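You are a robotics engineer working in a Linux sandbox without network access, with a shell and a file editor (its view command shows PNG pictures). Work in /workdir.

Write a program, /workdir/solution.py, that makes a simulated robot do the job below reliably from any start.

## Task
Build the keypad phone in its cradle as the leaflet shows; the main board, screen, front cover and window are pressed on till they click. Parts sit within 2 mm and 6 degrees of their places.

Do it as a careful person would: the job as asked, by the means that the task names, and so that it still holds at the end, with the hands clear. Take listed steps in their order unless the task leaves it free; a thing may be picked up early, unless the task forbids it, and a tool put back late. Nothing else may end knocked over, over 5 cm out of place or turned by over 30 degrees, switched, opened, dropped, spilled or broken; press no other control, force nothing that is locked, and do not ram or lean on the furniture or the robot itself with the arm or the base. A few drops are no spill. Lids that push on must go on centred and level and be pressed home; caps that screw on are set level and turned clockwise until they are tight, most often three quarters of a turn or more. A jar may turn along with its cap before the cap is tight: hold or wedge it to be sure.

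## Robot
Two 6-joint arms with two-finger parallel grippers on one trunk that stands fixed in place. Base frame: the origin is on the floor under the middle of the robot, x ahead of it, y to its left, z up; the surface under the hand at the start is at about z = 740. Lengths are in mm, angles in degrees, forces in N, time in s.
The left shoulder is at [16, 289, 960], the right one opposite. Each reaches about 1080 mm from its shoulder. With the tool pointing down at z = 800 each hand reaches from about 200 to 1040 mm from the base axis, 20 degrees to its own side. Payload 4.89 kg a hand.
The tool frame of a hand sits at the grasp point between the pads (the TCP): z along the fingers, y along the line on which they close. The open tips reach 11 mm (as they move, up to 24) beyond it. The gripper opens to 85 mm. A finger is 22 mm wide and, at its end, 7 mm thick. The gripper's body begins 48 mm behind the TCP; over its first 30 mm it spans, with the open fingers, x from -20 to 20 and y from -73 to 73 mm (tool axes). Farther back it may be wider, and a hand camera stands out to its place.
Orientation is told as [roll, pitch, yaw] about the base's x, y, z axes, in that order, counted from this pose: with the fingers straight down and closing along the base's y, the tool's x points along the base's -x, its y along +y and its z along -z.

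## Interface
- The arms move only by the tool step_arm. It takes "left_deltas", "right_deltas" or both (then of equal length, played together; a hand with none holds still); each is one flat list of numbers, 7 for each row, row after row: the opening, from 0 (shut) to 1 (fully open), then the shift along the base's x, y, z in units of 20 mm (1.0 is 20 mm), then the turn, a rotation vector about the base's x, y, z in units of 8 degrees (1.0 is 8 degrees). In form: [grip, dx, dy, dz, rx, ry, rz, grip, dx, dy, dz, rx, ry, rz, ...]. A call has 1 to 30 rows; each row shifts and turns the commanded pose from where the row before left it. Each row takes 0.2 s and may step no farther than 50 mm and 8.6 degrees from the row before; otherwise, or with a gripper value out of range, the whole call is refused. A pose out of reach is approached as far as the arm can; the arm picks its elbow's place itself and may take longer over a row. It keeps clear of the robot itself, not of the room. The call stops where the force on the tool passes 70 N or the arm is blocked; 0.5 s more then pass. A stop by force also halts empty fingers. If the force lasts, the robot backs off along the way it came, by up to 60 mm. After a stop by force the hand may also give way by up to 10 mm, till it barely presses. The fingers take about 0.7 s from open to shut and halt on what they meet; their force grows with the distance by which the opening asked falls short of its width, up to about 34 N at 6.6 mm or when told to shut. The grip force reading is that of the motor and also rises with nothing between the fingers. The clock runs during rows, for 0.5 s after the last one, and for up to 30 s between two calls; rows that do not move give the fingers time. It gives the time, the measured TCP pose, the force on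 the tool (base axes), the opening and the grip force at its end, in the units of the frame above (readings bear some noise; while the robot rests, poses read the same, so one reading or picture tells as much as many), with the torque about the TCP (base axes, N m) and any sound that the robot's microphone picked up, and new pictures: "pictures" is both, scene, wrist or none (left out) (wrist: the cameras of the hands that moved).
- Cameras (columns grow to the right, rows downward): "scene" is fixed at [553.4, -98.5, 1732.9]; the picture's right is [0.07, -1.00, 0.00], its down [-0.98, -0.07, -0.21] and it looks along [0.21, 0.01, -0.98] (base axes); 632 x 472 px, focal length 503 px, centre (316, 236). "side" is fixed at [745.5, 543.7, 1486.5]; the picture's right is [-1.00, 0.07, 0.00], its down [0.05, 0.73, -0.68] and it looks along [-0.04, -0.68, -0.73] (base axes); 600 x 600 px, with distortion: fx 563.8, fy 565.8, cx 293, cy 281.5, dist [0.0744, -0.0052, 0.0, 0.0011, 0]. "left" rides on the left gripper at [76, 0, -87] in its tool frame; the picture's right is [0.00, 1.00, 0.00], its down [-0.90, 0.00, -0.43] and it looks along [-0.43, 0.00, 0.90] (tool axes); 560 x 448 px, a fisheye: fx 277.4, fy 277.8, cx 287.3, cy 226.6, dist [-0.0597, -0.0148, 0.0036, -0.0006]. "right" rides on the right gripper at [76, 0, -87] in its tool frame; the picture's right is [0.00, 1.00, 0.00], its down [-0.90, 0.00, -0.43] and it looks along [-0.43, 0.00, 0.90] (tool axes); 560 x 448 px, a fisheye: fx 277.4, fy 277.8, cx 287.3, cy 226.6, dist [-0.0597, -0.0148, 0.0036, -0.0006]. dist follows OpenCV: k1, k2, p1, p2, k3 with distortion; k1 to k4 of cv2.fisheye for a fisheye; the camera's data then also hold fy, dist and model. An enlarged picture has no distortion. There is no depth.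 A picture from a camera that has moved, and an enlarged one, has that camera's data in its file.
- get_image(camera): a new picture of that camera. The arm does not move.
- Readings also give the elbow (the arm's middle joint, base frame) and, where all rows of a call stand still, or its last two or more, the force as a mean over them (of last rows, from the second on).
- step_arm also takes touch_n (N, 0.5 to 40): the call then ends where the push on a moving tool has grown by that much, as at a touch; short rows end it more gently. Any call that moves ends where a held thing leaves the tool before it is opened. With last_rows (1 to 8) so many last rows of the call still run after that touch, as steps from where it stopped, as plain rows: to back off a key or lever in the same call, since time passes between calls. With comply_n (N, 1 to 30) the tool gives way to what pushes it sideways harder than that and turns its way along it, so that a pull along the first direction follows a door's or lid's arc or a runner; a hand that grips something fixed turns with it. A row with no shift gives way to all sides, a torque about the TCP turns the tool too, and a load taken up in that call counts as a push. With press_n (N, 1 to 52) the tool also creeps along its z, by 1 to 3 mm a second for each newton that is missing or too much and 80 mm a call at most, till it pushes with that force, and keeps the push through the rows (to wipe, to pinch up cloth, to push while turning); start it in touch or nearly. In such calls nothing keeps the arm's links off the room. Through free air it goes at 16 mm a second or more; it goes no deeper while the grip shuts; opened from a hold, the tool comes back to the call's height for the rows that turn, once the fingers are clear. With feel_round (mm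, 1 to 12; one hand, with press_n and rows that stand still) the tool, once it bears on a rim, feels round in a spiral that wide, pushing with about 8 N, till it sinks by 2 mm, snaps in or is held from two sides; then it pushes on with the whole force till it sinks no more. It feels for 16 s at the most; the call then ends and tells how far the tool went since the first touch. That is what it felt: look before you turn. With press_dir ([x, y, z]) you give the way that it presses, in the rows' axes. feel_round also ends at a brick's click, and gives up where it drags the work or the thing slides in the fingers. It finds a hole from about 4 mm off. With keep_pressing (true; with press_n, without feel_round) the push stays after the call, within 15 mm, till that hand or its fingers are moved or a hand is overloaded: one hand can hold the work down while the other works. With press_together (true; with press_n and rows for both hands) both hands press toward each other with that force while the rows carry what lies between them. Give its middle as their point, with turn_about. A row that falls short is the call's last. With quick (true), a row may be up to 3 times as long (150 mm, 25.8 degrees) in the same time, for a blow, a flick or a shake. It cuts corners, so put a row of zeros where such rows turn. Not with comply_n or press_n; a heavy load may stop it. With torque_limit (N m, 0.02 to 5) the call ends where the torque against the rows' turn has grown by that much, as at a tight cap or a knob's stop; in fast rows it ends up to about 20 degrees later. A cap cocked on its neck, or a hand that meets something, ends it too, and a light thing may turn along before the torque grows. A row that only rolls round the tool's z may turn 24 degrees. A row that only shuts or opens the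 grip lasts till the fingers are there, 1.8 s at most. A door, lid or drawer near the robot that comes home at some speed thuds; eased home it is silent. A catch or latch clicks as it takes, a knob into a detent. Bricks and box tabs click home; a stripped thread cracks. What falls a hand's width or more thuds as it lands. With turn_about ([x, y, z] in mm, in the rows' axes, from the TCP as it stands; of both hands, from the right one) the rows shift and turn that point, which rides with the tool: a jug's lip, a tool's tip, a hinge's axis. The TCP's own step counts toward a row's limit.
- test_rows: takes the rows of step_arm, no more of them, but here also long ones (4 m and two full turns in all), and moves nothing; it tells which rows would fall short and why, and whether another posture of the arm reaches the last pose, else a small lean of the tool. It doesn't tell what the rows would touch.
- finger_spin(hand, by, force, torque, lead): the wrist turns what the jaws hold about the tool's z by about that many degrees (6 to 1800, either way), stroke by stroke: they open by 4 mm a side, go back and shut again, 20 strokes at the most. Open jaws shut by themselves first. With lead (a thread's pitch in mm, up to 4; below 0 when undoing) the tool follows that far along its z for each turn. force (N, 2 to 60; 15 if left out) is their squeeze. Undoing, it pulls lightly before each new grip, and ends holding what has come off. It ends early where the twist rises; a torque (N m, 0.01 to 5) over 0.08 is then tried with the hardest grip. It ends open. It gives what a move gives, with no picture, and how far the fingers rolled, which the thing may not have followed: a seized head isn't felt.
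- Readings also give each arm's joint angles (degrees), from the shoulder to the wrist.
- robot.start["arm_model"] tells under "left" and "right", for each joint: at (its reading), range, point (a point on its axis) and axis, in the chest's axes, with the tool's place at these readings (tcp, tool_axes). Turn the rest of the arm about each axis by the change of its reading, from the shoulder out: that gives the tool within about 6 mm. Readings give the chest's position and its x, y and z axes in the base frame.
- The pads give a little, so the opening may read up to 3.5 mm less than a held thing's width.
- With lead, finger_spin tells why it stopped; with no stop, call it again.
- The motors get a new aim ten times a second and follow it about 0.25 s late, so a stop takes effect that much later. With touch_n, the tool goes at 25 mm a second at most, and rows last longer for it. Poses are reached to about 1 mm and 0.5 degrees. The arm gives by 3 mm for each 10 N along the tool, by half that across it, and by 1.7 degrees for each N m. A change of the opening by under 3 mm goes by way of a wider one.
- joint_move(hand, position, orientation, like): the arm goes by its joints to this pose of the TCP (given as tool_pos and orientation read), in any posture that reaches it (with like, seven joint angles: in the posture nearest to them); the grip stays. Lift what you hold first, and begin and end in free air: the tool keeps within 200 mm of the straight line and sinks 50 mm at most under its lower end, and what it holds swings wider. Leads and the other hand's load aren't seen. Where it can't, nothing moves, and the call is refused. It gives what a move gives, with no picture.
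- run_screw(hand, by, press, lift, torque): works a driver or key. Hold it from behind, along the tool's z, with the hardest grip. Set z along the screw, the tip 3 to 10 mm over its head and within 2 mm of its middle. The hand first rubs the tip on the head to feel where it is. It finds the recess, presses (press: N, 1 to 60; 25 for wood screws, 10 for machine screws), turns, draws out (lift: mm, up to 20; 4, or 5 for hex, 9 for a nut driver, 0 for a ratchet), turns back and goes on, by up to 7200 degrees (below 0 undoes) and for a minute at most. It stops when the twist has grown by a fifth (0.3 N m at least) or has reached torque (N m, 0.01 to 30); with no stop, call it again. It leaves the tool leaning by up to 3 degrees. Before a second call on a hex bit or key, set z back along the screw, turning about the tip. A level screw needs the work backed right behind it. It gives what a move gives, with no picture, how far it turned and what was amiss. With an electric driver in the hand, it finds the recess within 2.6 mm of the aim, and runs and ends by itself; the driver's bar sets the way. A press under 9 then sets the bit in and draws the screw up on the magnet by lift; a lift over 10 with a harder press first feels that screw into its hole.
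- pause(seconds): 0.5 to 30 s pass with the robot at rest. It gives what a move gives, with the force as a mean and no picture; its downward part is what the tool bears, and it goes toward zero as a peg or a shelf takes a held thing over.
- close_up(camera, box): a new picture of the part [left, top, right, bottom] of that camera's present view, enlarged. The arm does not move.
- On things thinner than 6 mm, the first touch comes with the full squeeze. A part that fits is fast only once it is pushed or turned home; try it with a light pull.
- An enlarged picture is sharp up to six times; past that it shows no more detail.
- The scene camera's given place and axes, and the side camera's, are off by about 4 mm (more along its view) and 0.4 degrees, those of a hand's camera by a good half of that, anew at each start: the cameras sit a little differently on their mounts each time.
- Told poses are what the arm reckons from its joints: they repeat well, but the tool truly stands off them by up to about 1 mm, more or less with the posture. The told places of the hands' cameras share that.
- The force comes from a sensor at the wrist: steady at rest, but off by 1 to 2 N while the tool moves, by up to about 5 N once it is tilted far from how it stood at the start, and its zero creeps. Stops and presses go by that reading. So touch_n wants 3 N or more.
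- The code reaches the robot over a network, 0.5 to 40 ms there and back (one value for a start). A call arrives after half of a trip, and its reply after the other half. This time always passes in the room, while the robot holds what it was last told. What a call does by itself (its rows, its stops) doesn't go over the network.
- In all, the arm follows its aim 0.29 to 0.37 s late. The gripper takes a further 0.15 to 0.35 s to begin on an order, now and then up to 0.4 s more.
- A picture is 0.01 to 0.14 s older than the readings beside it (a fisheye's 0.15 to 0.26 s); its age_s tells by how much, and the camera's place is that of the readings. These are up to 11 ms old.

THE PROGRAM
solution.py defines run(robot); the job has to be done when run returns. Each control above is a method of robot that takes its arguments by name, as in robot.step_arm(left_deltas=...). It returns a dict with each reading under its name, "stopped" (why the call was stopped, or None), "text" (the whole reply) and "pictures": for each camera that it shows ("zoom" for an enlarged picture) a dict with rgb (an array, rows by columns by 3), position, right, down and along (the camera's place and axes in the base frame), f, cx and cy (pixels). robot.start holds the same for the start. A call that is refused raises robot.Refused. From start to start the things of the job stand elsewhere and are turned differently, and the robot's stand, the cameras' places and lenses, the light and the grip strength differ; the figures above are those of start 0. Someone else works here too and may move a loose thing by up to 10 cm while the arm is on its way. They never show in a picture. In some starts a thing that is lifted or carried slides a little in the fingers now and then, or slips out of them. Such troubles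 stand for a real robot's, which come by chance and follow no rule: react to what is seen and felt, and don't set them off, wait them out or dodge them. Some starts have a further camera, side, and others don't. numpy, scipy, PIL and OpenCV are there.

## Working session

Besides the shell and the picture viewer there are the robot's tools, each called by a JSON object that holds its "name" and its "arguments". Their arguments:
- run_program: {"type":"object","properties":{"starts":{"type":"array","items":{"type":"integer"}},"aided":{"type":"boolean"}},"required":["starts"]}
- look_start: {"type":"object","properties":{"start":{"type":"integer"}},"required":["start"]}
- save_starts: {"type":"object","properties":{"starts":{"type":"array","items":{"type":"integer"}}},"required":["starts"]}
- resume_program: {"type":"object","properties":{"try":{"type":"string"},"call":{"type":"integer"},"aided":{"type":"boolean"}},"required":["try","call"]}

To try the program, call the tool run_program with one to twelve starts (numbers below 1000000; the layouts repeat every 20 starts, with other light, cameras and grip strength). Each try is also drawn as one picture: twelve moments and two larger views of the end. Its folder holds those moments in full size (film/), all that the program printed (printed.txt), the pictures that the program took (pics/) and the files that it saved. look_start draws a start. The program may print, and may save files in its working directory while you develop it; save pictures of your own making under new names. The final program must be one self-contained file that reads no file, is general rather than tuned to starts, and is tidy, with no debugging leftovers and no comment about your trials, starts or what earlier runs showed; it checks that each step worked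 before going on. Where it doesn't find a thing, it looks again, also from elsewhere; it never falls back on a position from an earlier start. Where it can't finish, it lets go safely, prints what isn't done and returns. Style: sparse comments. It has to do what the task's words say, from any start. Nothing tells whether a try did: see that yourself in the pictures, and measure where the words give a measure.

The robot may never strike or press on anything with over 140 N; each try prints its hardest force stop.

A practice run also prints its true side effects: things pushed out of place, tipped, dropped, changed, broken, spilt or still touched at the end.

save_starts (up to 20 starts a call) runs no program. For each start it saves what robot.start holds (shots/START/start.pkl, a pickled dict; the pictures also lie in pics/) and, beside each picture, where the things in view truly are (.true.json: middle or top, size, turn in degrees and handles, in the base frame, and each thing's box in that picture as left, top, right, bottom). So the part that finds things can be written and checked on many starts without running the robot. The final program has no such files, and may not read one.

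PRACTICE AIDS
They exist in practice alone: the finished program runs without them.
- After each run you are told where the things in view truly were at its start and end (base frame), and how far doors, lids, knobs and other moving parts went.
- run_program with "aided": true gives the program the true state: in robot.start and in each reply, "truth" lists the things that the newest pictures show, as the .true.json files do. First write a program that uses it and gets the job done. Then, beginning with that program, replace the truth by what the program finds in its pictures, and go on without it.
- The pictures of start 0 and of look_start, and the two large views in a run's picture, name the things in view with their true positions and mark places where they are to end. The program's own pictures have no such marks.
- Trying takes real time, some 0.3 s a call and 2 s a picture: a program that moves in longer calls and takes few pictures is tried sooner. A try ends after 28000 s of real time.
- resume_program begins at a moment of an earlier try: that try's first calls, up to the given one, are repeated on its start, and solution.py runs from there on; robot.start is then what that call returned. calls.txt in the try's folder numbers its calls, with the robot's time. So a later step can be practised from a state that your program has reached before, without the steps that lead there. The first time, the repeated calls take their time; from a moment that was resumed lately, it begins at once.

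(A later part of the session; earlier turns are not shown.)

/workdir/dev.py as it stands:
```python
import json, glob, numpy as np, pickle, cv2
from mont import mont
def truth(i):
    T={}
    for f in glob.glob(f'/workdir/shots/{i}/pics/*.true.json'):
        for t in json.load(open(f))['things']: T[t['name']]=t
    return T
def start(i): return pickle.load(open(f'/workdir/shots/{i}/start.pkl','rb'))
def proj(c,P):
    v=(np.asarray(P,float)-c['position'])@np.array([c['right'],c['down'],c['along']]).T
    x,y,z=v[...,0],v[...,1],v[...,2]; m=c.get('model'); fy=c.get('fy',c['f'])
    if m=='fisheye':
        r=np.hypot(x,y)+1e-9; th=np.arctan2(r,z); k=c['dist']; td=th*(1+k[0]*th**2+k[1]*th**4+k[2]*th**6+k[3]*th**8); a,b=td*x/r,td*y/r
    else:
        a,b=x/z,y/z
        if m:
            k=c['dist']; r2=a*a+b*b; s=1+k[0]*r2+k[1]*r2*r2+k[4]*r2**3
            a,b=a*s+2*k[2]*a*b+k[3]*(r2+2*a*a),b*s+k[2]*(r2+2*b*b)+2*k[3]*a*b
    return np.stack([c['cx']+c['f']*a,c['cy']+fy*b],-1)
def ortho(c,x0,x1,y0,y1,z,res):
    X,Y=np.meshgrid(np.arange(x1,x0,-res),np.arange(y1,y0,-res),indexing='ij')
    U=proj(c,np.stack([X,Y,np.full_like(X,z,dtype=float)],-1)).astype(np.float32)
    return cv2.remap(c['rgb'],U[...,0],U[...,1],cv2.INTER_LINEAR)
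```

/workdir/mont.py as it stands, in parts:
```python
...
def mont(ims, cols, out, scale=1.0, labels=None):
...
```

View /workdir/v/a.png

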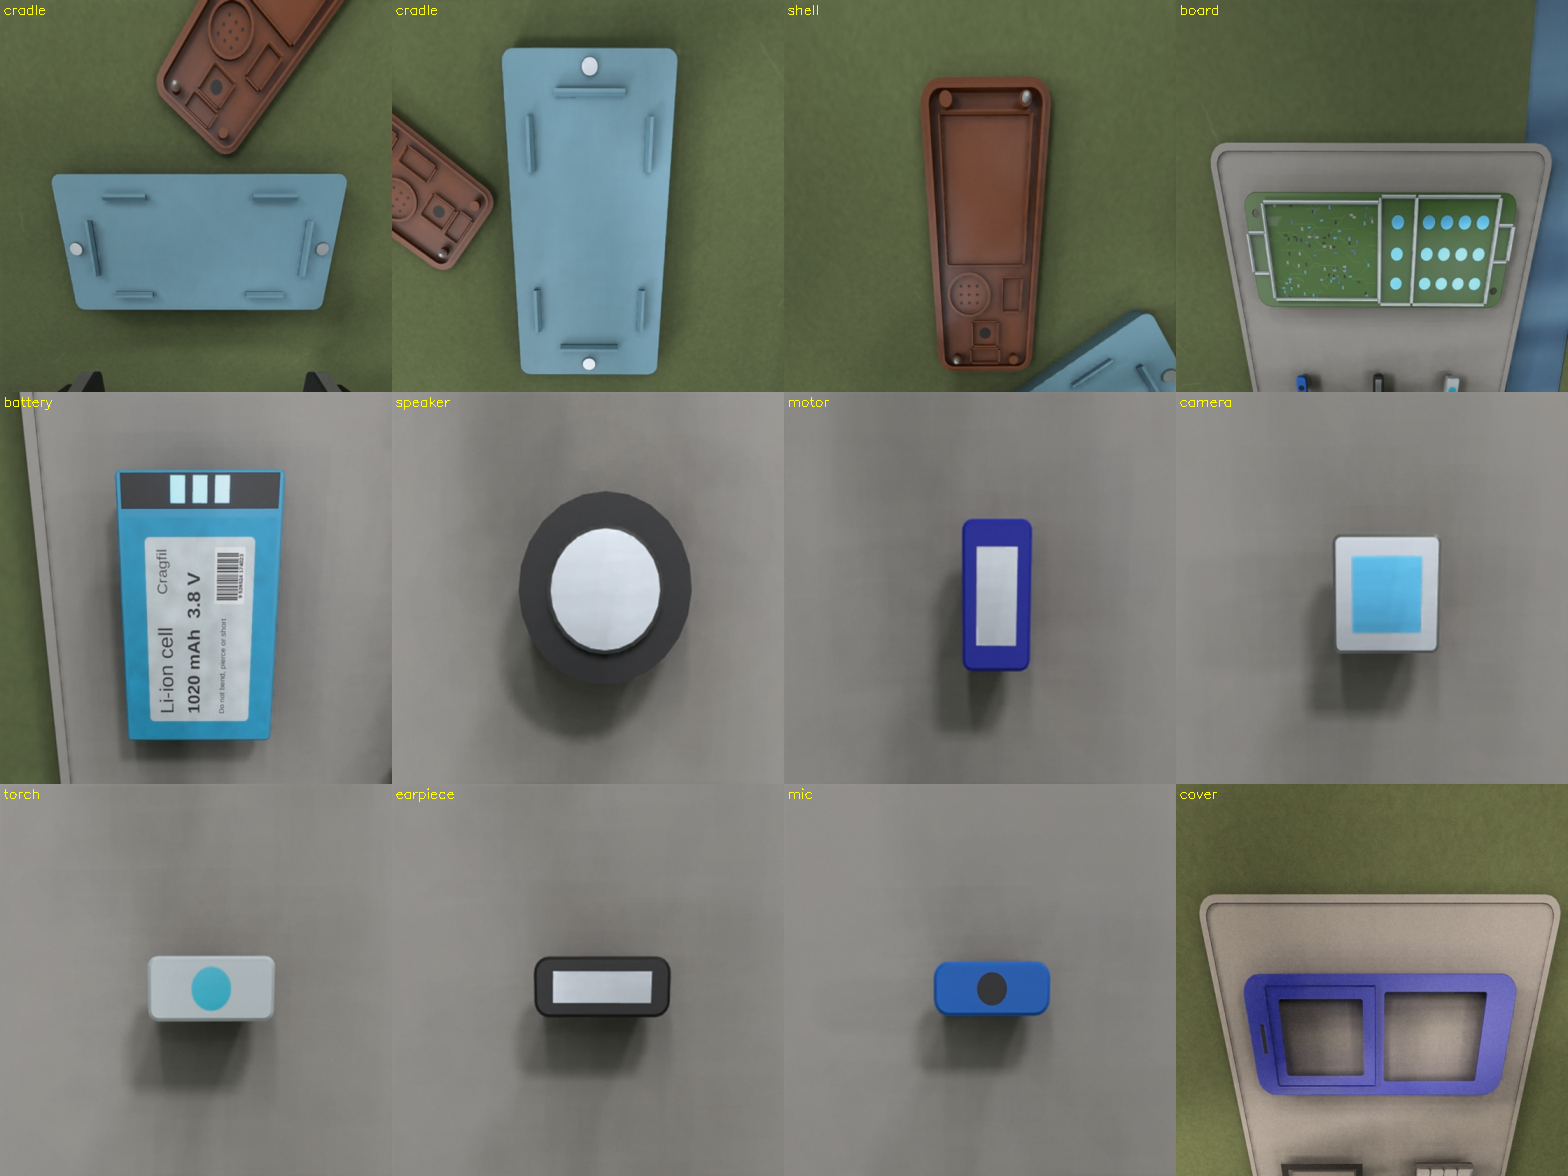

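View /workdir/v/b.png

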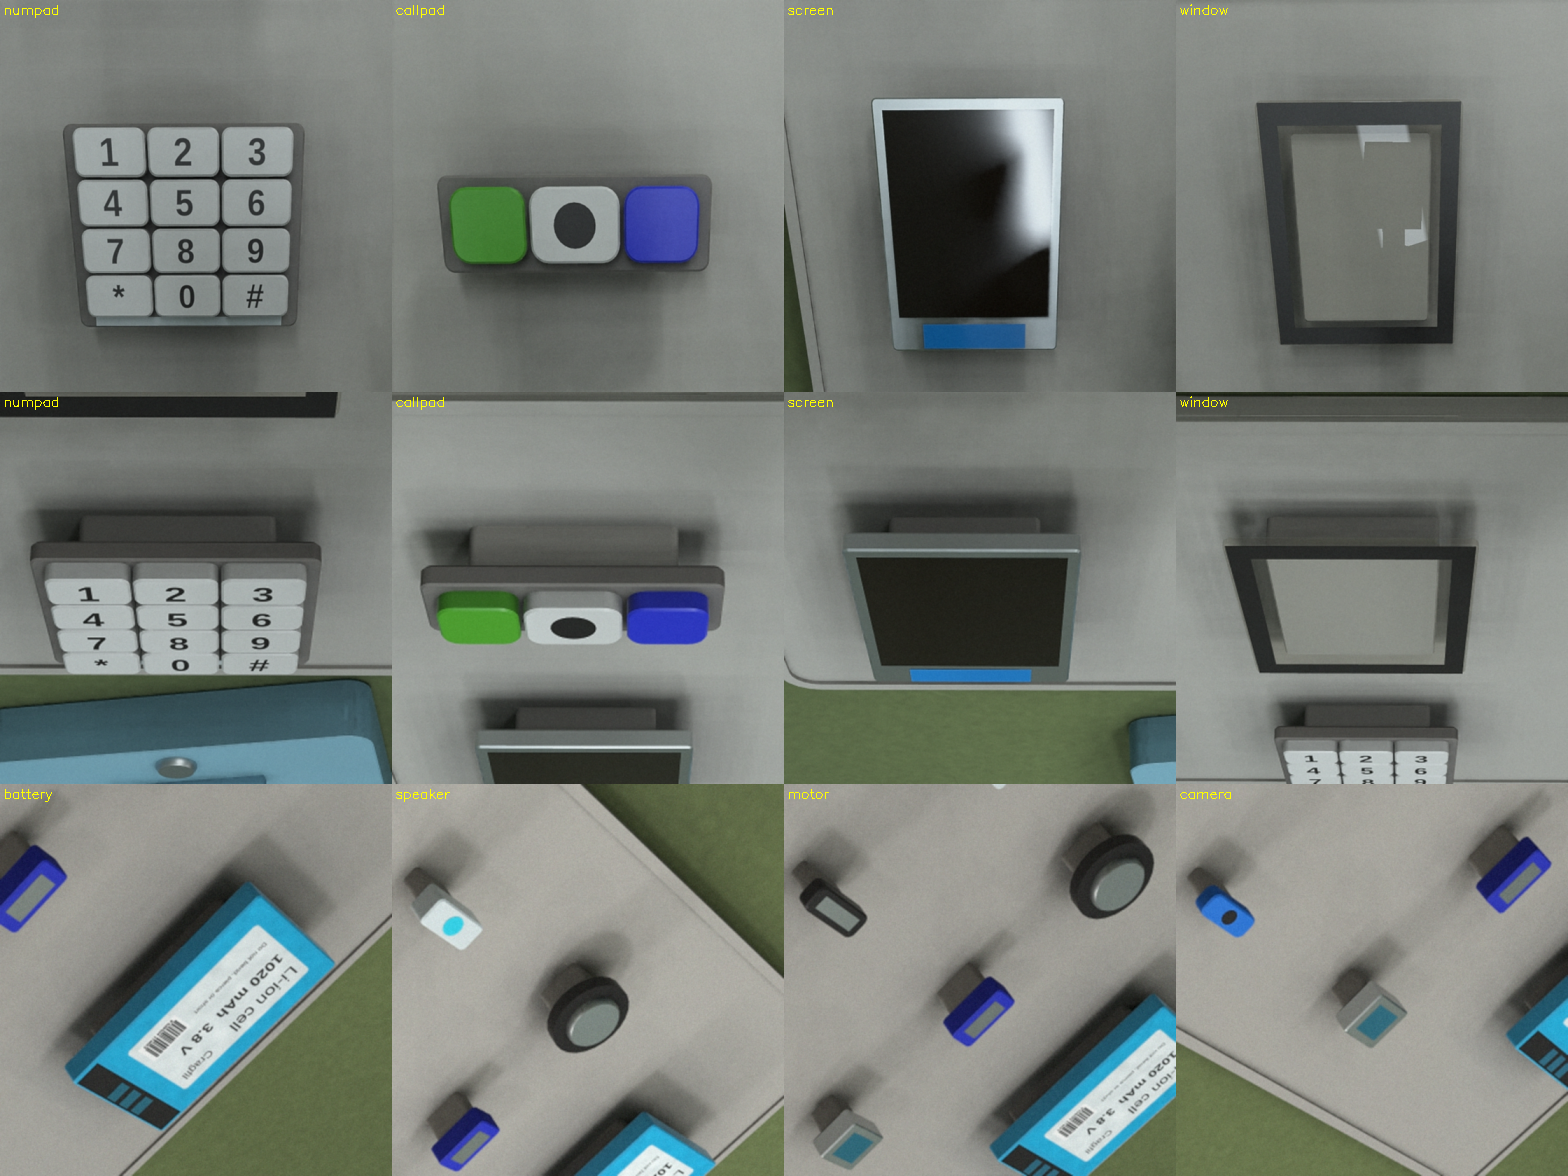

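```bash
cd /workdir; df -h . | tail -1; ls runs/006_start3/pics | head; cat runs/006_start3/pics/*002*.json | head -50; head -20 runs/006_start3/calls.txt; cat mont.py; python3 - <<'E'
import pickle,numpy as np,cv2,glob,json
from dev import *
np.set_printoptions(suppress=True,linewidth=200,precision=3)
from scipy.spatial.transform import Rotation as Rot
for i in range(0,20,2):
    s=start(i)
    for h in ('left','right'):
        c=s['pictures'][h]; R=Rot.from_euler('xyz',s[h+'_orientation'],degrees=True).as_matrix()
        print(i,h,s[h+'_tool_pos'],s[h+'_orientation'],R.T@(np.array(c['position'])-s[h+'_tool_pos']),R.T@c['along'],c['f'],c['cx'],c['cy'],c['rgb'].shape,c['model'],s['chest position'])
print(s.keys()); print({k:v for k,v in c.items() if k!='rgb'})
print(truth(0))
E
```

```text
/dev/vda        252G  1.9G   80G   3% /
000_left.json
000_left.png
000_right.json
000_right.png
000_scene.json
000_scene.png
000_side.json
000_side.png
004_zoom.json
004_zoom.png
1 3.5 s step_arm
2 5.0 s step_arm
3 5.0 s close_up
4 7.2 s step_arm
5 7.2 s close_up
6 9.6 s step_arm
7 9.6 s close_up
8 11.2 s step_arm
9 11.2 s close_up
10 12.6 s step_arm
11 12.6 s close_up
12 15.8 s step_arm
13 15.8 s close_up
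14 18.2 s step_arm
15 18.2 s close_up
16 19.8 s step_arm
17 19.8 s close_up
18 21.2 s step_arm
19 21.2 s close_up
20 24.4 s step_arm
import sys, cv2, numpy as np
def mont(ims, cols, out, scale=1.0, labels=None):
    ims=[cv2.imread(i) if isinstance(i,str) else i for i in ims]
    if scale!=1: ims=[cv2.resize(i,None,fx=scale,fy=scale,interpolation=cv2.INTER_CUBIC if scale>1 else cv2.INTER_AREA) for i in ims]
    h=max(i.shape[0] for i in ims); w=max(i.shape[1] for i in ims)
    rows=(len(ims)+cols-1)//cols
    M=np.zeros((h*rows,w*cols,3),np.uint8)
    for k,i in enumerate(ims):
        if i.ndim==2: i=cv2.cvtColor(i,cv2.COLOR_GRAY2BGR)
        i=i.copy()
        if labels: cv2.putText(i,str(labels[k]),(3,14),0,0.45,(0,255,255),1)
        M[k//cols*h:k//cols*h+i.shape[0],k%cols*w:k%cols*w+i.shape[1]]=i
    cv2.imwrite(out,M)
if __name__=='__main__':
    mont(sys.argv[4:],int(sys.argv[2]),sys.argv[1],float(sys.argv[3]),labels=[s.split('/')[-1] for s in sys.argv[4:]])
0 left [548.5, 115.4, 1030.0] [0.0, 0.0, 0.0] [-76.6   0.4  87.1] [ 0.432 -0.001 -0.902] 277.4 287.3 226.6 (448, 560, 3) fisheye [0.1, -0.0, 959.9]
0 right [549.2, -363.4, 1068.4] [-0.1, 0.0, 0.0] [-75.5     0.448  87.201] [ 0.433 -0.001 -0.902] 277.4 287.3 226.6 (448, 560, 3) fisheye [0.1, -0.0, 959.9]
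2 left [647.9, 276.7, 1044.8] [0.1, 0.1, 0.0] [-76.753   0.752  87.365] [ 0.431 -0.002 -0.902] 277.4 287.3 226.6 (448, 560, 3) fisheye [-0.2, 0.0, 959.9]
2 right [617.3, -303.1, 1070.3] [0.0, 0.0, 0.0] [-75.    0.9  87. ] [ 0.43  -0.001 -0.903] 277.4 287.3 226.6 (448, 560, 3) fisheye [-0.2, 0.0, 959.9]
4 left [662.5, 283.9, 1033.5] [0.0, 0.0, 0.0] [-76.7   0.5  87.4] [ 0.429 -0.    -0.903] 277.4 287.3 226.6 (448, 560, 3) fisheye [0.1, 0.1, 959.9]
4 right [510.9, -230.6, 1048.4] [0.0, 0.0, 0.0] [-74.9   0.8  87.3] [ 0.43  -0.    -0.903] 277.4 287.3 226.6 (448, 560, 3) fisheye [0.1, 0.1, 959.9]
6 left [583.3, 288.5, 1077.7] [0.0, 0.0, 0.0] [-75.2   0.8  87.3] [ 0.429 -0.001 -0.903] 277.4 287.3 226.6 (448, 560, 3) fisheye [0.0, -0.1, 959.9]
6 right [642.3, -218.0, 1083.5] [0.0, 0.0, 0.0] [-74.9  -0.7  87. ] [ 0.43   0.001 -0.903] 277.4 287.3 226.6 (448, 560, 3) fisheye [0.0, -0.1, 959.9]
8 left [543.6, 137.5, 978.7] [0.0, 0.0, 0.0] [-74.9  -0.1  87.3] [ 0.43  -0.001 -0.903] 277.4 287.3 226.6 (448, 560, 3) fisheye [-0.0, 0.2, 960.0]
8 right [634.7, -284.6, 997.5] [0.0, 0.0, 0.0] [-76.   -0.6  86.7] [ 0.43  -0.001 -0.903] 277.4 287.3 226.6 (448, 560, 3) fisheye [-0.0, 0.2, 960.0]
10 left [514.9, 368.0, 995.0] [-0.1, -0.1, -0.2] [-75.747  -0.617  86.931] [ 0.429  0.002 -0.903] 277.4 287.3 226.6 (448, 560, 3) fisheye [0.0, -0.1, 959.9]
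10 right [546.2, -124.5, 1017.9] [0.0, 0.0, 0.0] [-76.3   0.   86.8] [ 0.429  0.001 -0.903] 277.4 287.3 226.6 (448, 560, 3) fisheye [0.0, -0.1, 959.9]
12 left [606.5, 362.6, 997.7] [-0.1, 0.0, 0.1] [-76.499   0.681  87.401] [ 0.43   0.001 -0.903] 277.4 287.3 226.6 (448, 560, 3) fisheye [0.0, -0.1, 960.0]
12 right [587.0, -165.1, 1063.9] [0.0, -0.1, 0.0] [-75.249   0.3    86.831] [ 0.431  0.001 -0.903] 277.4 287.3 226.6 (448, 560, 3) fisheye [0.0, -0.1, 960.0]
14 left [516.4, 218.1, 1059.4] [0.0, 0.1, 0.0] [-76.052  -0.7    87.067] [ 0.431  0.002 -0.902] 277.4 287.3 226.6 (448, 560, 3) fisheye [-0.1, 0.0, 960.1]
14 right [634.6, -260.4, 1065.8] [0.0, 0.0, 0.0] [-76.    0.4  86.9] [ 0.431  0.001 -0.902] 277.4 287.3 226.6 (448, 560, 3) fisheye [-0.1, 0.0, 960.1]
16 left [673.0, 359.5, 1034.3] [0.0, -0.1, -0.2] [-74.845  -0.862  87.231] [ 0.43  -0.    -0.903] 277.4 287.3 226.6 (448, 560, 3) fisheye [-0.2, -0.1, 960.0]
16 right [617.5, -282.0, 1069.6] [0.0, 0.0, 0.0] [-76.7  -0.2  87. ] [ 0.431 -0.    -0.902] 277.4 287.3 226.6 (448, 560, 3) fisheye [-0.2, -0.1, 960.0]
18 left [651.2, 353.9, 995.0] [0.0, 0.0, 0.0] [-76.3  -0.2  87. ] [ 0.432  0.001 -0.902] 277.4 287.3 226.6 (448, 560, 3) fisheye [0.1, -0.0, 959.9]
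18 right [593.8, -228.2, 1067.7] [0.0, 0.0, 0.0] [-76.1   0.7  87.1] [ 0.432  0.    -0.902] 277.4 287.3 226.6 (448, 560, 3) fisheye [0.1, -0.0, 959.9]
dict_keys(['stopped', 'text', 't', 'left_tool_pos', 'left_orientation', 'left_force', 'left_wrist_torque', 'left_grip_width', 'left_grasp_force', 'left_joint angles', 'left_elbow', 'right_tool_pos', 'right_orientation', 'right_force', 'right_wrist_torque', 'right_grip_width', 'right_grasp_force', 'right_joint angles', 'right_elbow', 'chest position', 'chest axes', 'pictures', 'arm_model'])
{'position': array([ 517.7, -227.5, 1154.8]), 'right': array([-0.002,  1.   , -0.001]), 'down': array([0.902, 0.002, 0.432]), 'along': array([ 0.432,  0.   , -0.902]), 'f': 277.4, 'cx': 287.3, 'cy': 226.6, 'fy': 277.8, 'dist': array([-0.06 , -0.015,  0.004, -0.001]), 'model': 'fisheye', 'age_s': 0.201}
{'back shell': {'name': 'back shell', 'centre': [677.0, -52.0, 745.0], 'size': [118.0, 50.0, 11.0], 'yaw': 163.0, 'tilt': 0, 'foot_top_z': [740.0, 751.0], 'box': [170, 207, 205, 273]}, 'slim battery': {'name': 'slim battery', 'centre': [809.0, 106.0, 754.0], 'size': [53.0, 34.0, 5.0], 'yaw': -114.0, 'tilt': 0, 'foot_top_z': [751.0, 756.0], 'box': [265, 299, 300, 322]}, 'round loudspeaker': {'name': 'round loudspeaker', 'centre': [770.0, 166.0, 754.0], 'size': [18.0, 18.0, 5.0], 'yaw': -114.0, 'tilt': 0, 'foot_top_z': [751.0, 756.0], 'box': [311, 289, 322, 299]}, 'vibration motor': {'name': 'vibration motor', 'centre': [754.0, 131.0, 754.0], 'size': [14.0, 7.0, 5.0], 'yaw': -114.0, 'tilt': 0, 'foot_top_z': [751.0, 756.0]}, 'square camera': {'name': 'square camera', 'centre': [738.0, 95.0, 754.0], 'size': [11.0, 11.0, 5.0], 'yaw': -114.0, 'tilt': 0, 'foot_top_z': [751.0, 756.0]}, 'torch lamp': {'name': 'torch lamp', 'centre': [724.0, 186.0,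 754.0], 'size': [6.0, 13.0, 5.0], 'yaw': -114.0, 'tilt': 0, 'foot_top_z': [751.0, 756.0]}, 'earpiece': {'name': 'earpiece', 'centre': [709.0, 152.0, 753.0], 'size': [6.0, 14.0, 3.0], 'yaw': -114.0, 'tilt': 0, 'foot_top_z': [751.0, 754.0]}, 'microphone': {'name': 'microphone', 'centre': [692.0, 115.0, 753.0], 'size': [5.0, 12.0, 3.0], 'yaw': -114.0, 'tilt': 0, 'foot_top_z': [751.0, 754.0]}, 'number keypad': {'name': 'number keypad', 'centre': [775.0, -223.0, 754.0], 'size': [32.0, 40.0, 6.0], 'yaw': -102.0, 'tilt': 0, 'foot_top_z': [751.0, 757.0], 'box': [112, 276, 127, 295]}, 'call keypad': {'name': 'call keypad', 'centre': [833.0, -314.0, 754.0], 'size': [13.0, 40.0, 6.0], 'yaw': -102.0, 'tilt': 0, 'foot_top_z': [751.0, 757.0], 'box': [95, 294, 103, 308]}, 'main board': {'name': 'main board', 'centre': [651.0, 178.0, 752.0], 'size': [112.0, 45.0, 3.0], 'yaw': -114.0, 'tilt': 0, 'foot_top_z': [751.0, 754.0], 'box': [290, 205, 366, 255]}, 'small screen': {'name': 'small screen', 'centre': [847.0, -246.0, 753.0], 'size': [46.0, 36.0, 3.0], 'yaw': -102.0, 'tilt': 0, 'foot_top_z': [751.0, 754.0], 'box': [112, 301, 132, 319]}, 'front cover': {'name': 'front cover', 'centre': [645.0, -251.0, 749.0], 'size': [118.0, 50.0, 10.0], 'yaw': 16.0, 'tilt': 0, 'foot_top_z': [744.0, 754.0], 'box': [74, 192, 113, 257]}, 'screen window': {'name': 'screen window', 'centre': [761.0, -289.0, 752.0], 'size': [46.0, 40.0, 2.0], 'yaw': -102.0, 'tilt': 0, 'foot_top_z': [751.0, 752.0], 'box': [86, 266, 105, 287]}, 'small parts board': {'name': 'small parts board', 'centre': [729.0, 143.0, 745.0], 'size': [140.0, 250.0, 11.0], 'yaw': -114.0, 'tilt': 0, 'foot_top_z': [740.0, 751.0], 'box': [240, 189, 376, 328]}, 'button cap': {'name': 'button cap', 'centre': [688.0, 365.0, 756.0], 'size': [10.0, 10.0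, 10.0], 'yaw': -90.0, 'tilt': 0, 'foot_top_z': [751.0, 761.0], 'box': [428, 247, 436, 255]}}cat: 'runs/006_start3/pics/*002*.json': No such file or directory
```

```bash
cd /workdir; cat m2.py | head -60; echo ------; cat m4.py | head -70; echo -----; cat m5.py | head -60; echo ----; cat m6.py | head -50
```

```text
from fitdev import *
M=pickle.load(open('runs/006_start3/meta.pkl','rb')); C=pickle.load(open('cal6.pkl','rb'))
cd=lambda h:np.array([C[h][f'c{i}'] for i in range(6)])
def orth(k,pose,lx,ly,z,res=.075):
    cam=Cam(M[k],cd(M[k]['hand'])); X,Y=np.meshgrid(np.arange(-lx/2,lx/2,res),np.arange(ly/2,-ly/2,-res))
    R=Rot.from_euler('z',pose[3],degrees=True).as_matrix()
    U=cam.proj(np.stack([X,Y,X*0+z],-1)@R.T+pose[:3]).astype(np.float32)
    im=cv2.remap(M[k]['rgb'][:,:,::-1],U[...,0],U[...,1],cv2.INTER_CUBIC); return im
def grid(im,lx,ly,res=.075):
    im=im.copy()
    for x in range(-60,61,10):
        u=int((x+lx/2)/res); cv2.line(im,(u,0),(u,2000),(0,255,255),1); cv2.putText(im,str(x),(u+2,12),0,.45,(0,255,255))
    for y in range(-20,21,10):
        v=int((ly/2-y)/res); cv2.line(im,(0,v),(3000,v),(0,255,255),1); cv2.putText(im,str(y),(2,v-2),0,.45,(0,255,255))
    return im
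if __name__=='__main__':
    out=[]
    for name,views,g,lx,ly,r,z,zs in (('shell',[17,25,33],[584,42,740,-39],118,50,8,4,3.6),('board',[41,49],[552,266,751,-97],112,45,6,1.2,2.5),('cover',[96,105],[579,-189,744,-106],118,50,8,9,9)):
        x=dict(zip(['x','y','z','yaw'],g),lx=lx,ly=ly,r=r)
        b=lambda x,k:(Cam(M[k],cd(M[k]['hand'])),rrect(0,0,x['lx'],x['ly'],x['r'],z),np.array([x['x'],x['y'],x['z'],x['yaw']]))
        x=bundle(views,b,x,['x','y','yaw'],rads=(4,3,2,1))
        x=bundle(views,b,x,['x','y','yaw','lx','ly','r'],rads=(1,.6))
        pose=np.array([x['x'],x['y'],x['z'],x['yaw']]); print(name,pose)
        im=orth(views[0],pose,124,54,zs)
        out.append(grid(np.clip(im*(1.6 if name=='shell' else 1.),0,255).astype(np.uint8),124,54))
    mont(out,1,'v/a.png',.85)
------
from m3 import *
x0=pickle.load(open('shellfit.pkl','rb'))
POCK=dict(bat=(-21.5,0,55.2,36.2),mot=(19,13,16.2,9.2),cam=(38.5,0,13.2,13.2),tor=(50.5,0,8.2,15.2))
def shell(x):
    lx,ly=x['lx'],x['ly']
    L=[rrect(0,0,lx,ly,x['r'],x['h1'],vis=1),rrect(0,0,lx-1,ly-1,x['r'],x['h0'],vis=1),rrect(0,0,lx-2*x['i1'],ly-2*x['i1'],x['r']-x['i1'],x['h2']),rrect(0,0,lx-2*x['i1'],ly-2*x['i1'],x['r']-x['i1'],x['h1'],vis=1),rrect(0,0,lx-2*x['i2'],ly-2*x['i2'],x['r']-x['i2'],x['h2']),circ(x['cx'],0,3,1.5)]
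    L+=[circ(x['sx']+i*4,x['sy']+j*4,.75,1.5,6) for i in(-1,0,1) for j in(-1,0,1)]
    L+=[circ(i*x['px'],j*x['py'],x['pr'],x['pz']) for i in(-1,1) for j in(-1,1)]
    return np.concatenate(L)
views=list(range(17,41)); groups=[(k-17)//4 for k in views]
par=dict(lx=118,ly=50,r=8,h0=0.2,h1=4.4,h2=6.2,i1=2.2,i2=3.35,cx=38.5,sx=19,sy=-8,px=51.5,py=15,pr=2.3,pz=7.2)
x,b=gfit(M,views,groups,[x0['X'],x0['Y'],x0['Z'],x0['A']],shell,par,[(['X','Y','Z','A','G'],(.6,.4)),(['X','Y','Z','A','G']+list(par)[1:],(.6,.4,.3,.3))],cd,show=x0)
pickle.dump(x,open('shellfit2.pkl','wb'))
def pk(y):
    L=[rrect(y[n+'x'],y[n+'y'],y[n+'l'],y[n+'w'],1,y['rz'],(8,8,0)) for n in POCK]
    L+=[rrect(y[n+'x'],y[n+'y'],y[n+'l']-2*y['rw'],y[n+'w']-2*y['rw'],1,y['rz2'],(8,8,0),vis=-1) for n in POCK]
    L+=[circ(x['sx'],x['sy'],y['r1'],y['sz'],24),circ(x['sx'],x['sy'],y['r2'],y['sz'],24)]
    return np.concatenate(L)
y=dict(rz=4.3,rz2=3.3,rw=.7,r1=9.4,r2=10.6,sz=4.3)
for n,v in POCK.items(): y.update({n+'x':v[0],n+'y':v[1],n+'l':v[2],n+'w':v[3]})
b2=lambda y,k:(b(x,k)[0],pk(y),b(x,k)[2])
y=bundle(views,b2,y,list(y),rads=(.8,.6,.4,.3,.3))
b3=lambda k:(b(x,k)[0],np.r_[pk(y),shell(x)],b(x,k)[2])
mont([draw(*b3(k),scale=1.5) for k in (20,32)],2,'v/a.png')
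-----
from m3 import *
def board(x):
    L=[rrect(0,0,112,x['ly'],x['r'],x['t']),circ(x['hx'],-x['hy'],x['hr'],x['t']),circ(-x['hx'],x['hy'],x['hr'],x['t'])]
    L+=[circ(x['kx']+i*x['kp'],j*x['ky'],x['kr'],x['t'],10) for i in range(4) for j in(-1,0,1)]+[circ(x['cx'],j*x['ky'],x['kr'],x['t'],10) for j in(-1,0,1)]
    return np.concatenate(L)
views=list(range(41,57)); groups=[(k-41)//4 for k in views]
par=dict(ly=45,r=6,hx=51.8,hy=15,hr=1.5,kx=-43,kp=7.5,ky=12,kr=2.6,cx=-7.5)
x,b=gfit(M,views,groups,[553.15,266.8,752,-97.23],lambda x:board(dict(x,t=1.2)),par,[(['X','Y','Z','A'],(2,1.5)),(['X','Y','Z','A','G'],(1.5,1,.6)),(['X','Y','Z','A','G']+list(par),(.6,.4,.3,.3))],cd)
POCK=dict(num=(-32.5,0,34.2,42.2),call=(-7.5,0,15.2,42.2),scr=(24.3,0,48.2,38.2),ear=(52.2,0,8.2,16.2),mic=(-52.7,-4,7.2,14.2))
def pk(y):
    L=[rrect(y[n+'x'],y[n+'y'],y[n+'l']+y['ro'],y[n+'w']+y['ro'],1.5,y['rz'],(8,8,0),vis=-1,sides='yY' if n in('num','call') else 'XyY' if n in('ear','scr') else 'xyY') for n in POCK]
    L+=[rrect(y[n+'x'],y[n+'y'],y[n+'l']-1.4,y[n+'w']-1.4,1,y['rz2'],(8,8,0),vis=1) for n in POCK]
    return np.concatenate(L)
y=dict(rz=2.5,rz2=2.5,ro=1.)
for n,v in POCK.items(): y.update({n+'x':v[0],n+'y':v[1],n+'l':v[2],n+'w':v[3]})
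b2=lambda y,k:(b(x,k)[0],pk(y),b(x,k)[2])
y=bundle(views,b2,y,[k for k in y if k!='ro'],rads=(.8,.6,.4,.3,.3))
b3=lambda k:(b(x,k)[0],np.r_[pk(y),board(dict(x,t=1.2))],b(x,k)[2])
mont([draw(*b3(k),scale=1.5) for k in (46,56)],2,'v/b.png')
def cover(x):
    L=[rrect(0,0,118,x['ly'],x['r'],9),rrect(0,0,118,x['ly'],x['r'],x['z0'],vis=1),rrect(x['ax'],0,x['al'],x['aw'],1,9,(12,12,0)),rrect(x['bx'],0,x['bl'],x['bw'],1,9,(12,12,0)),rrect(x['sx'],0,x['sl'],x['sw'],0,9,(1,8,0))]
    return np.concatenate(L)
views=list(range(96,108)); groups=[(k-96)//3 for k in views]
par=dict(ly=50,r=8,z0=0,ax=-24.3,al=44.5,aw=37,bx=26,bl=37,bw=32,sx=53,sl=1.5,sw=12)
x,b=gfit(M,views,groups,[579,-190,745,-106.2],cover,par,[(['X','Y','Z','A'],(2,1.5)),(['X','Y','Z','A','G'],(1.5,1,.6)),(['X','Y','Z','A','G']+list(par),(1,.6,.4,.3,.3))],cd)
y=dict(x=25.7,l=47,w=41,z=9.8)
b2=lambda y,k:(b(x,k)[0],rrect(y['x'],0,y['l'],y['w'],2,y['z'],(12,12,0)),b(x,k)[2])
y=bundle(views,b2,y,list(y),rads=(.8,.6,.4,.3,.3))
mont([draw(b(x,k)[0],np.r_[b2(y,k)[1],cover(x)],b(x,k)[2],scale=1.5) for k in (101,104)],2,'v/c.png')
mont(['v/a.png','v/b.png','v/c.png'],1,'v/a.png',.8)
----
from m3 import *
def box(x,n=(6,6,2)): return [rrect(0,0,x['l'],x['w'],x['r'],x['h'],n),rrect(0,0,x['l'],x['w'],x['r'],0,n,vis=1)]
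def dec(x,p='d',n=(5,5,0),z='h'): return [rrect(x.get(p+'x',0),x.get(p+'y',0),x[p+'l'],x[p+'w'],x.get(p+'r',0),x[z],n)]
T=lambda f:lambda x:np.concatenate(f(x))
S={'battery':([723,245],dict(l=53,w=34,r=1,h=5,dx=23,dl=6,dw=32.5,ex=-3,el=37,ew=24),T(lambda x:box(x,(14,10,0))+dec(x)+dec(x,'e'))),
'speaker':([669,290],dict(R=9,h=3.6,r=5.7,H=5),T(lambda x:[circ(0,0,x['R'],x['h'],24),circ(0,0,x['R'],0,24,1),circ(0,0,x['r'],x['H'],20)])),
'motor':([664,252],dict(l=14,w=7,r=1,h=5,dl=9,dw=4),T(lambda x:box(x)+dec(x))),
'camera':([659,212],dict(l=11,w=11,r=.6,h=5,dl=7.4,dw=7.4),T(lambda x:box(x)+dec(x))),
'torch':([619,296],dict(l=6,w=13,r=1,h=5,R=2),T(lambda x:box(x)+[circ(0,0,x['R'],x['h'])])),
'earpiece':([614,258],dict(l=6,w=14,r=1.5,h=3,dl=3,dw=10),T(lambda x:box(x)+dec(x))),
'mic':([609,218],dict(l=5,w=12,r=1.5,h=3,R=1.5),T(lambda x:box(x)+[circ(0,0,x['R'],x['h'])]))}
ims=[]
for i,(n,(p,par,mod)) in enumerate(S.items()):
    views=[57+i,78+i,64+i,71+i]; print(n,end=' ')
    x,b=gfit(M,views,[0,1,2,3],[p[0]+.3,p[1]-.2,752,-97],mod,par,[(['X','Y','Z','A'],(2.5,2,1.5)),(['X','Y','Z','A','G'],(1.5,1,.6)),(['X','Y','Z','A','G']+list(par),(.6,.4,.3,.3))],cd)
    ims+=[draw(*b(x,k),scale=1)[110:450,110:450] for k in views[1:3]]
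M5=pickle.load(open('runs/005_start0/meta.pkl','rb'))
x=dict(x=788,y=-98,z=752,yaw=-90,**{f'c{i}':0 for i in range(6)}); c5=lambda x:np.array([x[f'c{i}'] for i in range(6)])
x=bundle(range(82,93),lambda x,k:(Cam(M5[k],c5(x)),rrect(0,0,156.5,76.2,5.3,0,(30,16,3)),np.array([x['x'],x['y'],x['z'],x['yaw']])),x,list(x),rads=(6,5,4,3,2,1,.6,.4)); cr=c5(x)
S={'numpad':([775,-223],dict(l=32,w=40,r=1.5,h=3,H=6,kx=.5,kp=7.5,ky=12,kl=7,kw=11.5),T(lambda x:box(x,(10,10,1))+[rrect(x['kx']+(i-1.5)*x['kp'],j*x['ky'],x['kl'],x['kw'],1.5,x['H'],(2,3,0)) for i in range(4) for j in(-1,0,1)])),
'callpad':([833,-314],dict(l=13,w=40,r=1.5,h=3,H=6,ky=12.7,kl=10,kw=11,mw=13,R=3),T(lambda x:box(x,(5,10,1))+[rrect(0,j*x['ky'],x['kl'],x['kw'] if j else x['mw'],3,x['H'],(3,3,2)) for j in(-1,0,1)]+[circ(0,0,x['R'],x['H'])])),
'screen':([847,-246],dict(l=46,w=36,r=.6,h=3.2,dx=2.5,dl=37.5,dw=32,ex=-20.5,el=5,ew=22),T(lambda x:box(x,(12,12,0))+dec(x,'d',(12,12,0))+dec(x,'e',(2,8,0)))),
'window':([761,-289],dict(l=46,w=40,r=0.1,h=1.5,dx=0,dl=38,dw=32),T(lambda x:box(x,(12,12,0))[:1]+dec(x,'d',(12,12,0))))}
for i,(n,(p,par,mod)) in enumerate(S.items()):
    views=[93+i,114+i,100+i,107+i]; print(n,end=' ')
    x,b=gfit(M5,views,[0,1,2,3],[p[0],p[1],751,-102],mod,par,[(['X','Y','Z','A'],(3,2.5,2,1.5)),(['X','Y','Z','A','G'],(1.5,1,.6)),(['X','Y','Z','A','G']+list(par),(1,.6,.4,.3,.3))],lambda h:cr)
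    ims+=[draw(*b(x,k),scale=.7)[26:366,26:366] for k in views[1:3]]
mont(ims,6,'v/a.png',.9)
```

```bash
cd /workdir; python3 - <<'E'
import pickle
from mont import mont
M=pickle.load(open('runs/006_start3/meta.pkl','rb'))
I=[14,16,19,20,24,28,42,44,98]
mont([M[i]['rgb'][:,:,::-1] for i in I],3,'v/a.png',1,[M[i]['tag'] for i in I])
E
```

```text
(no output)
```

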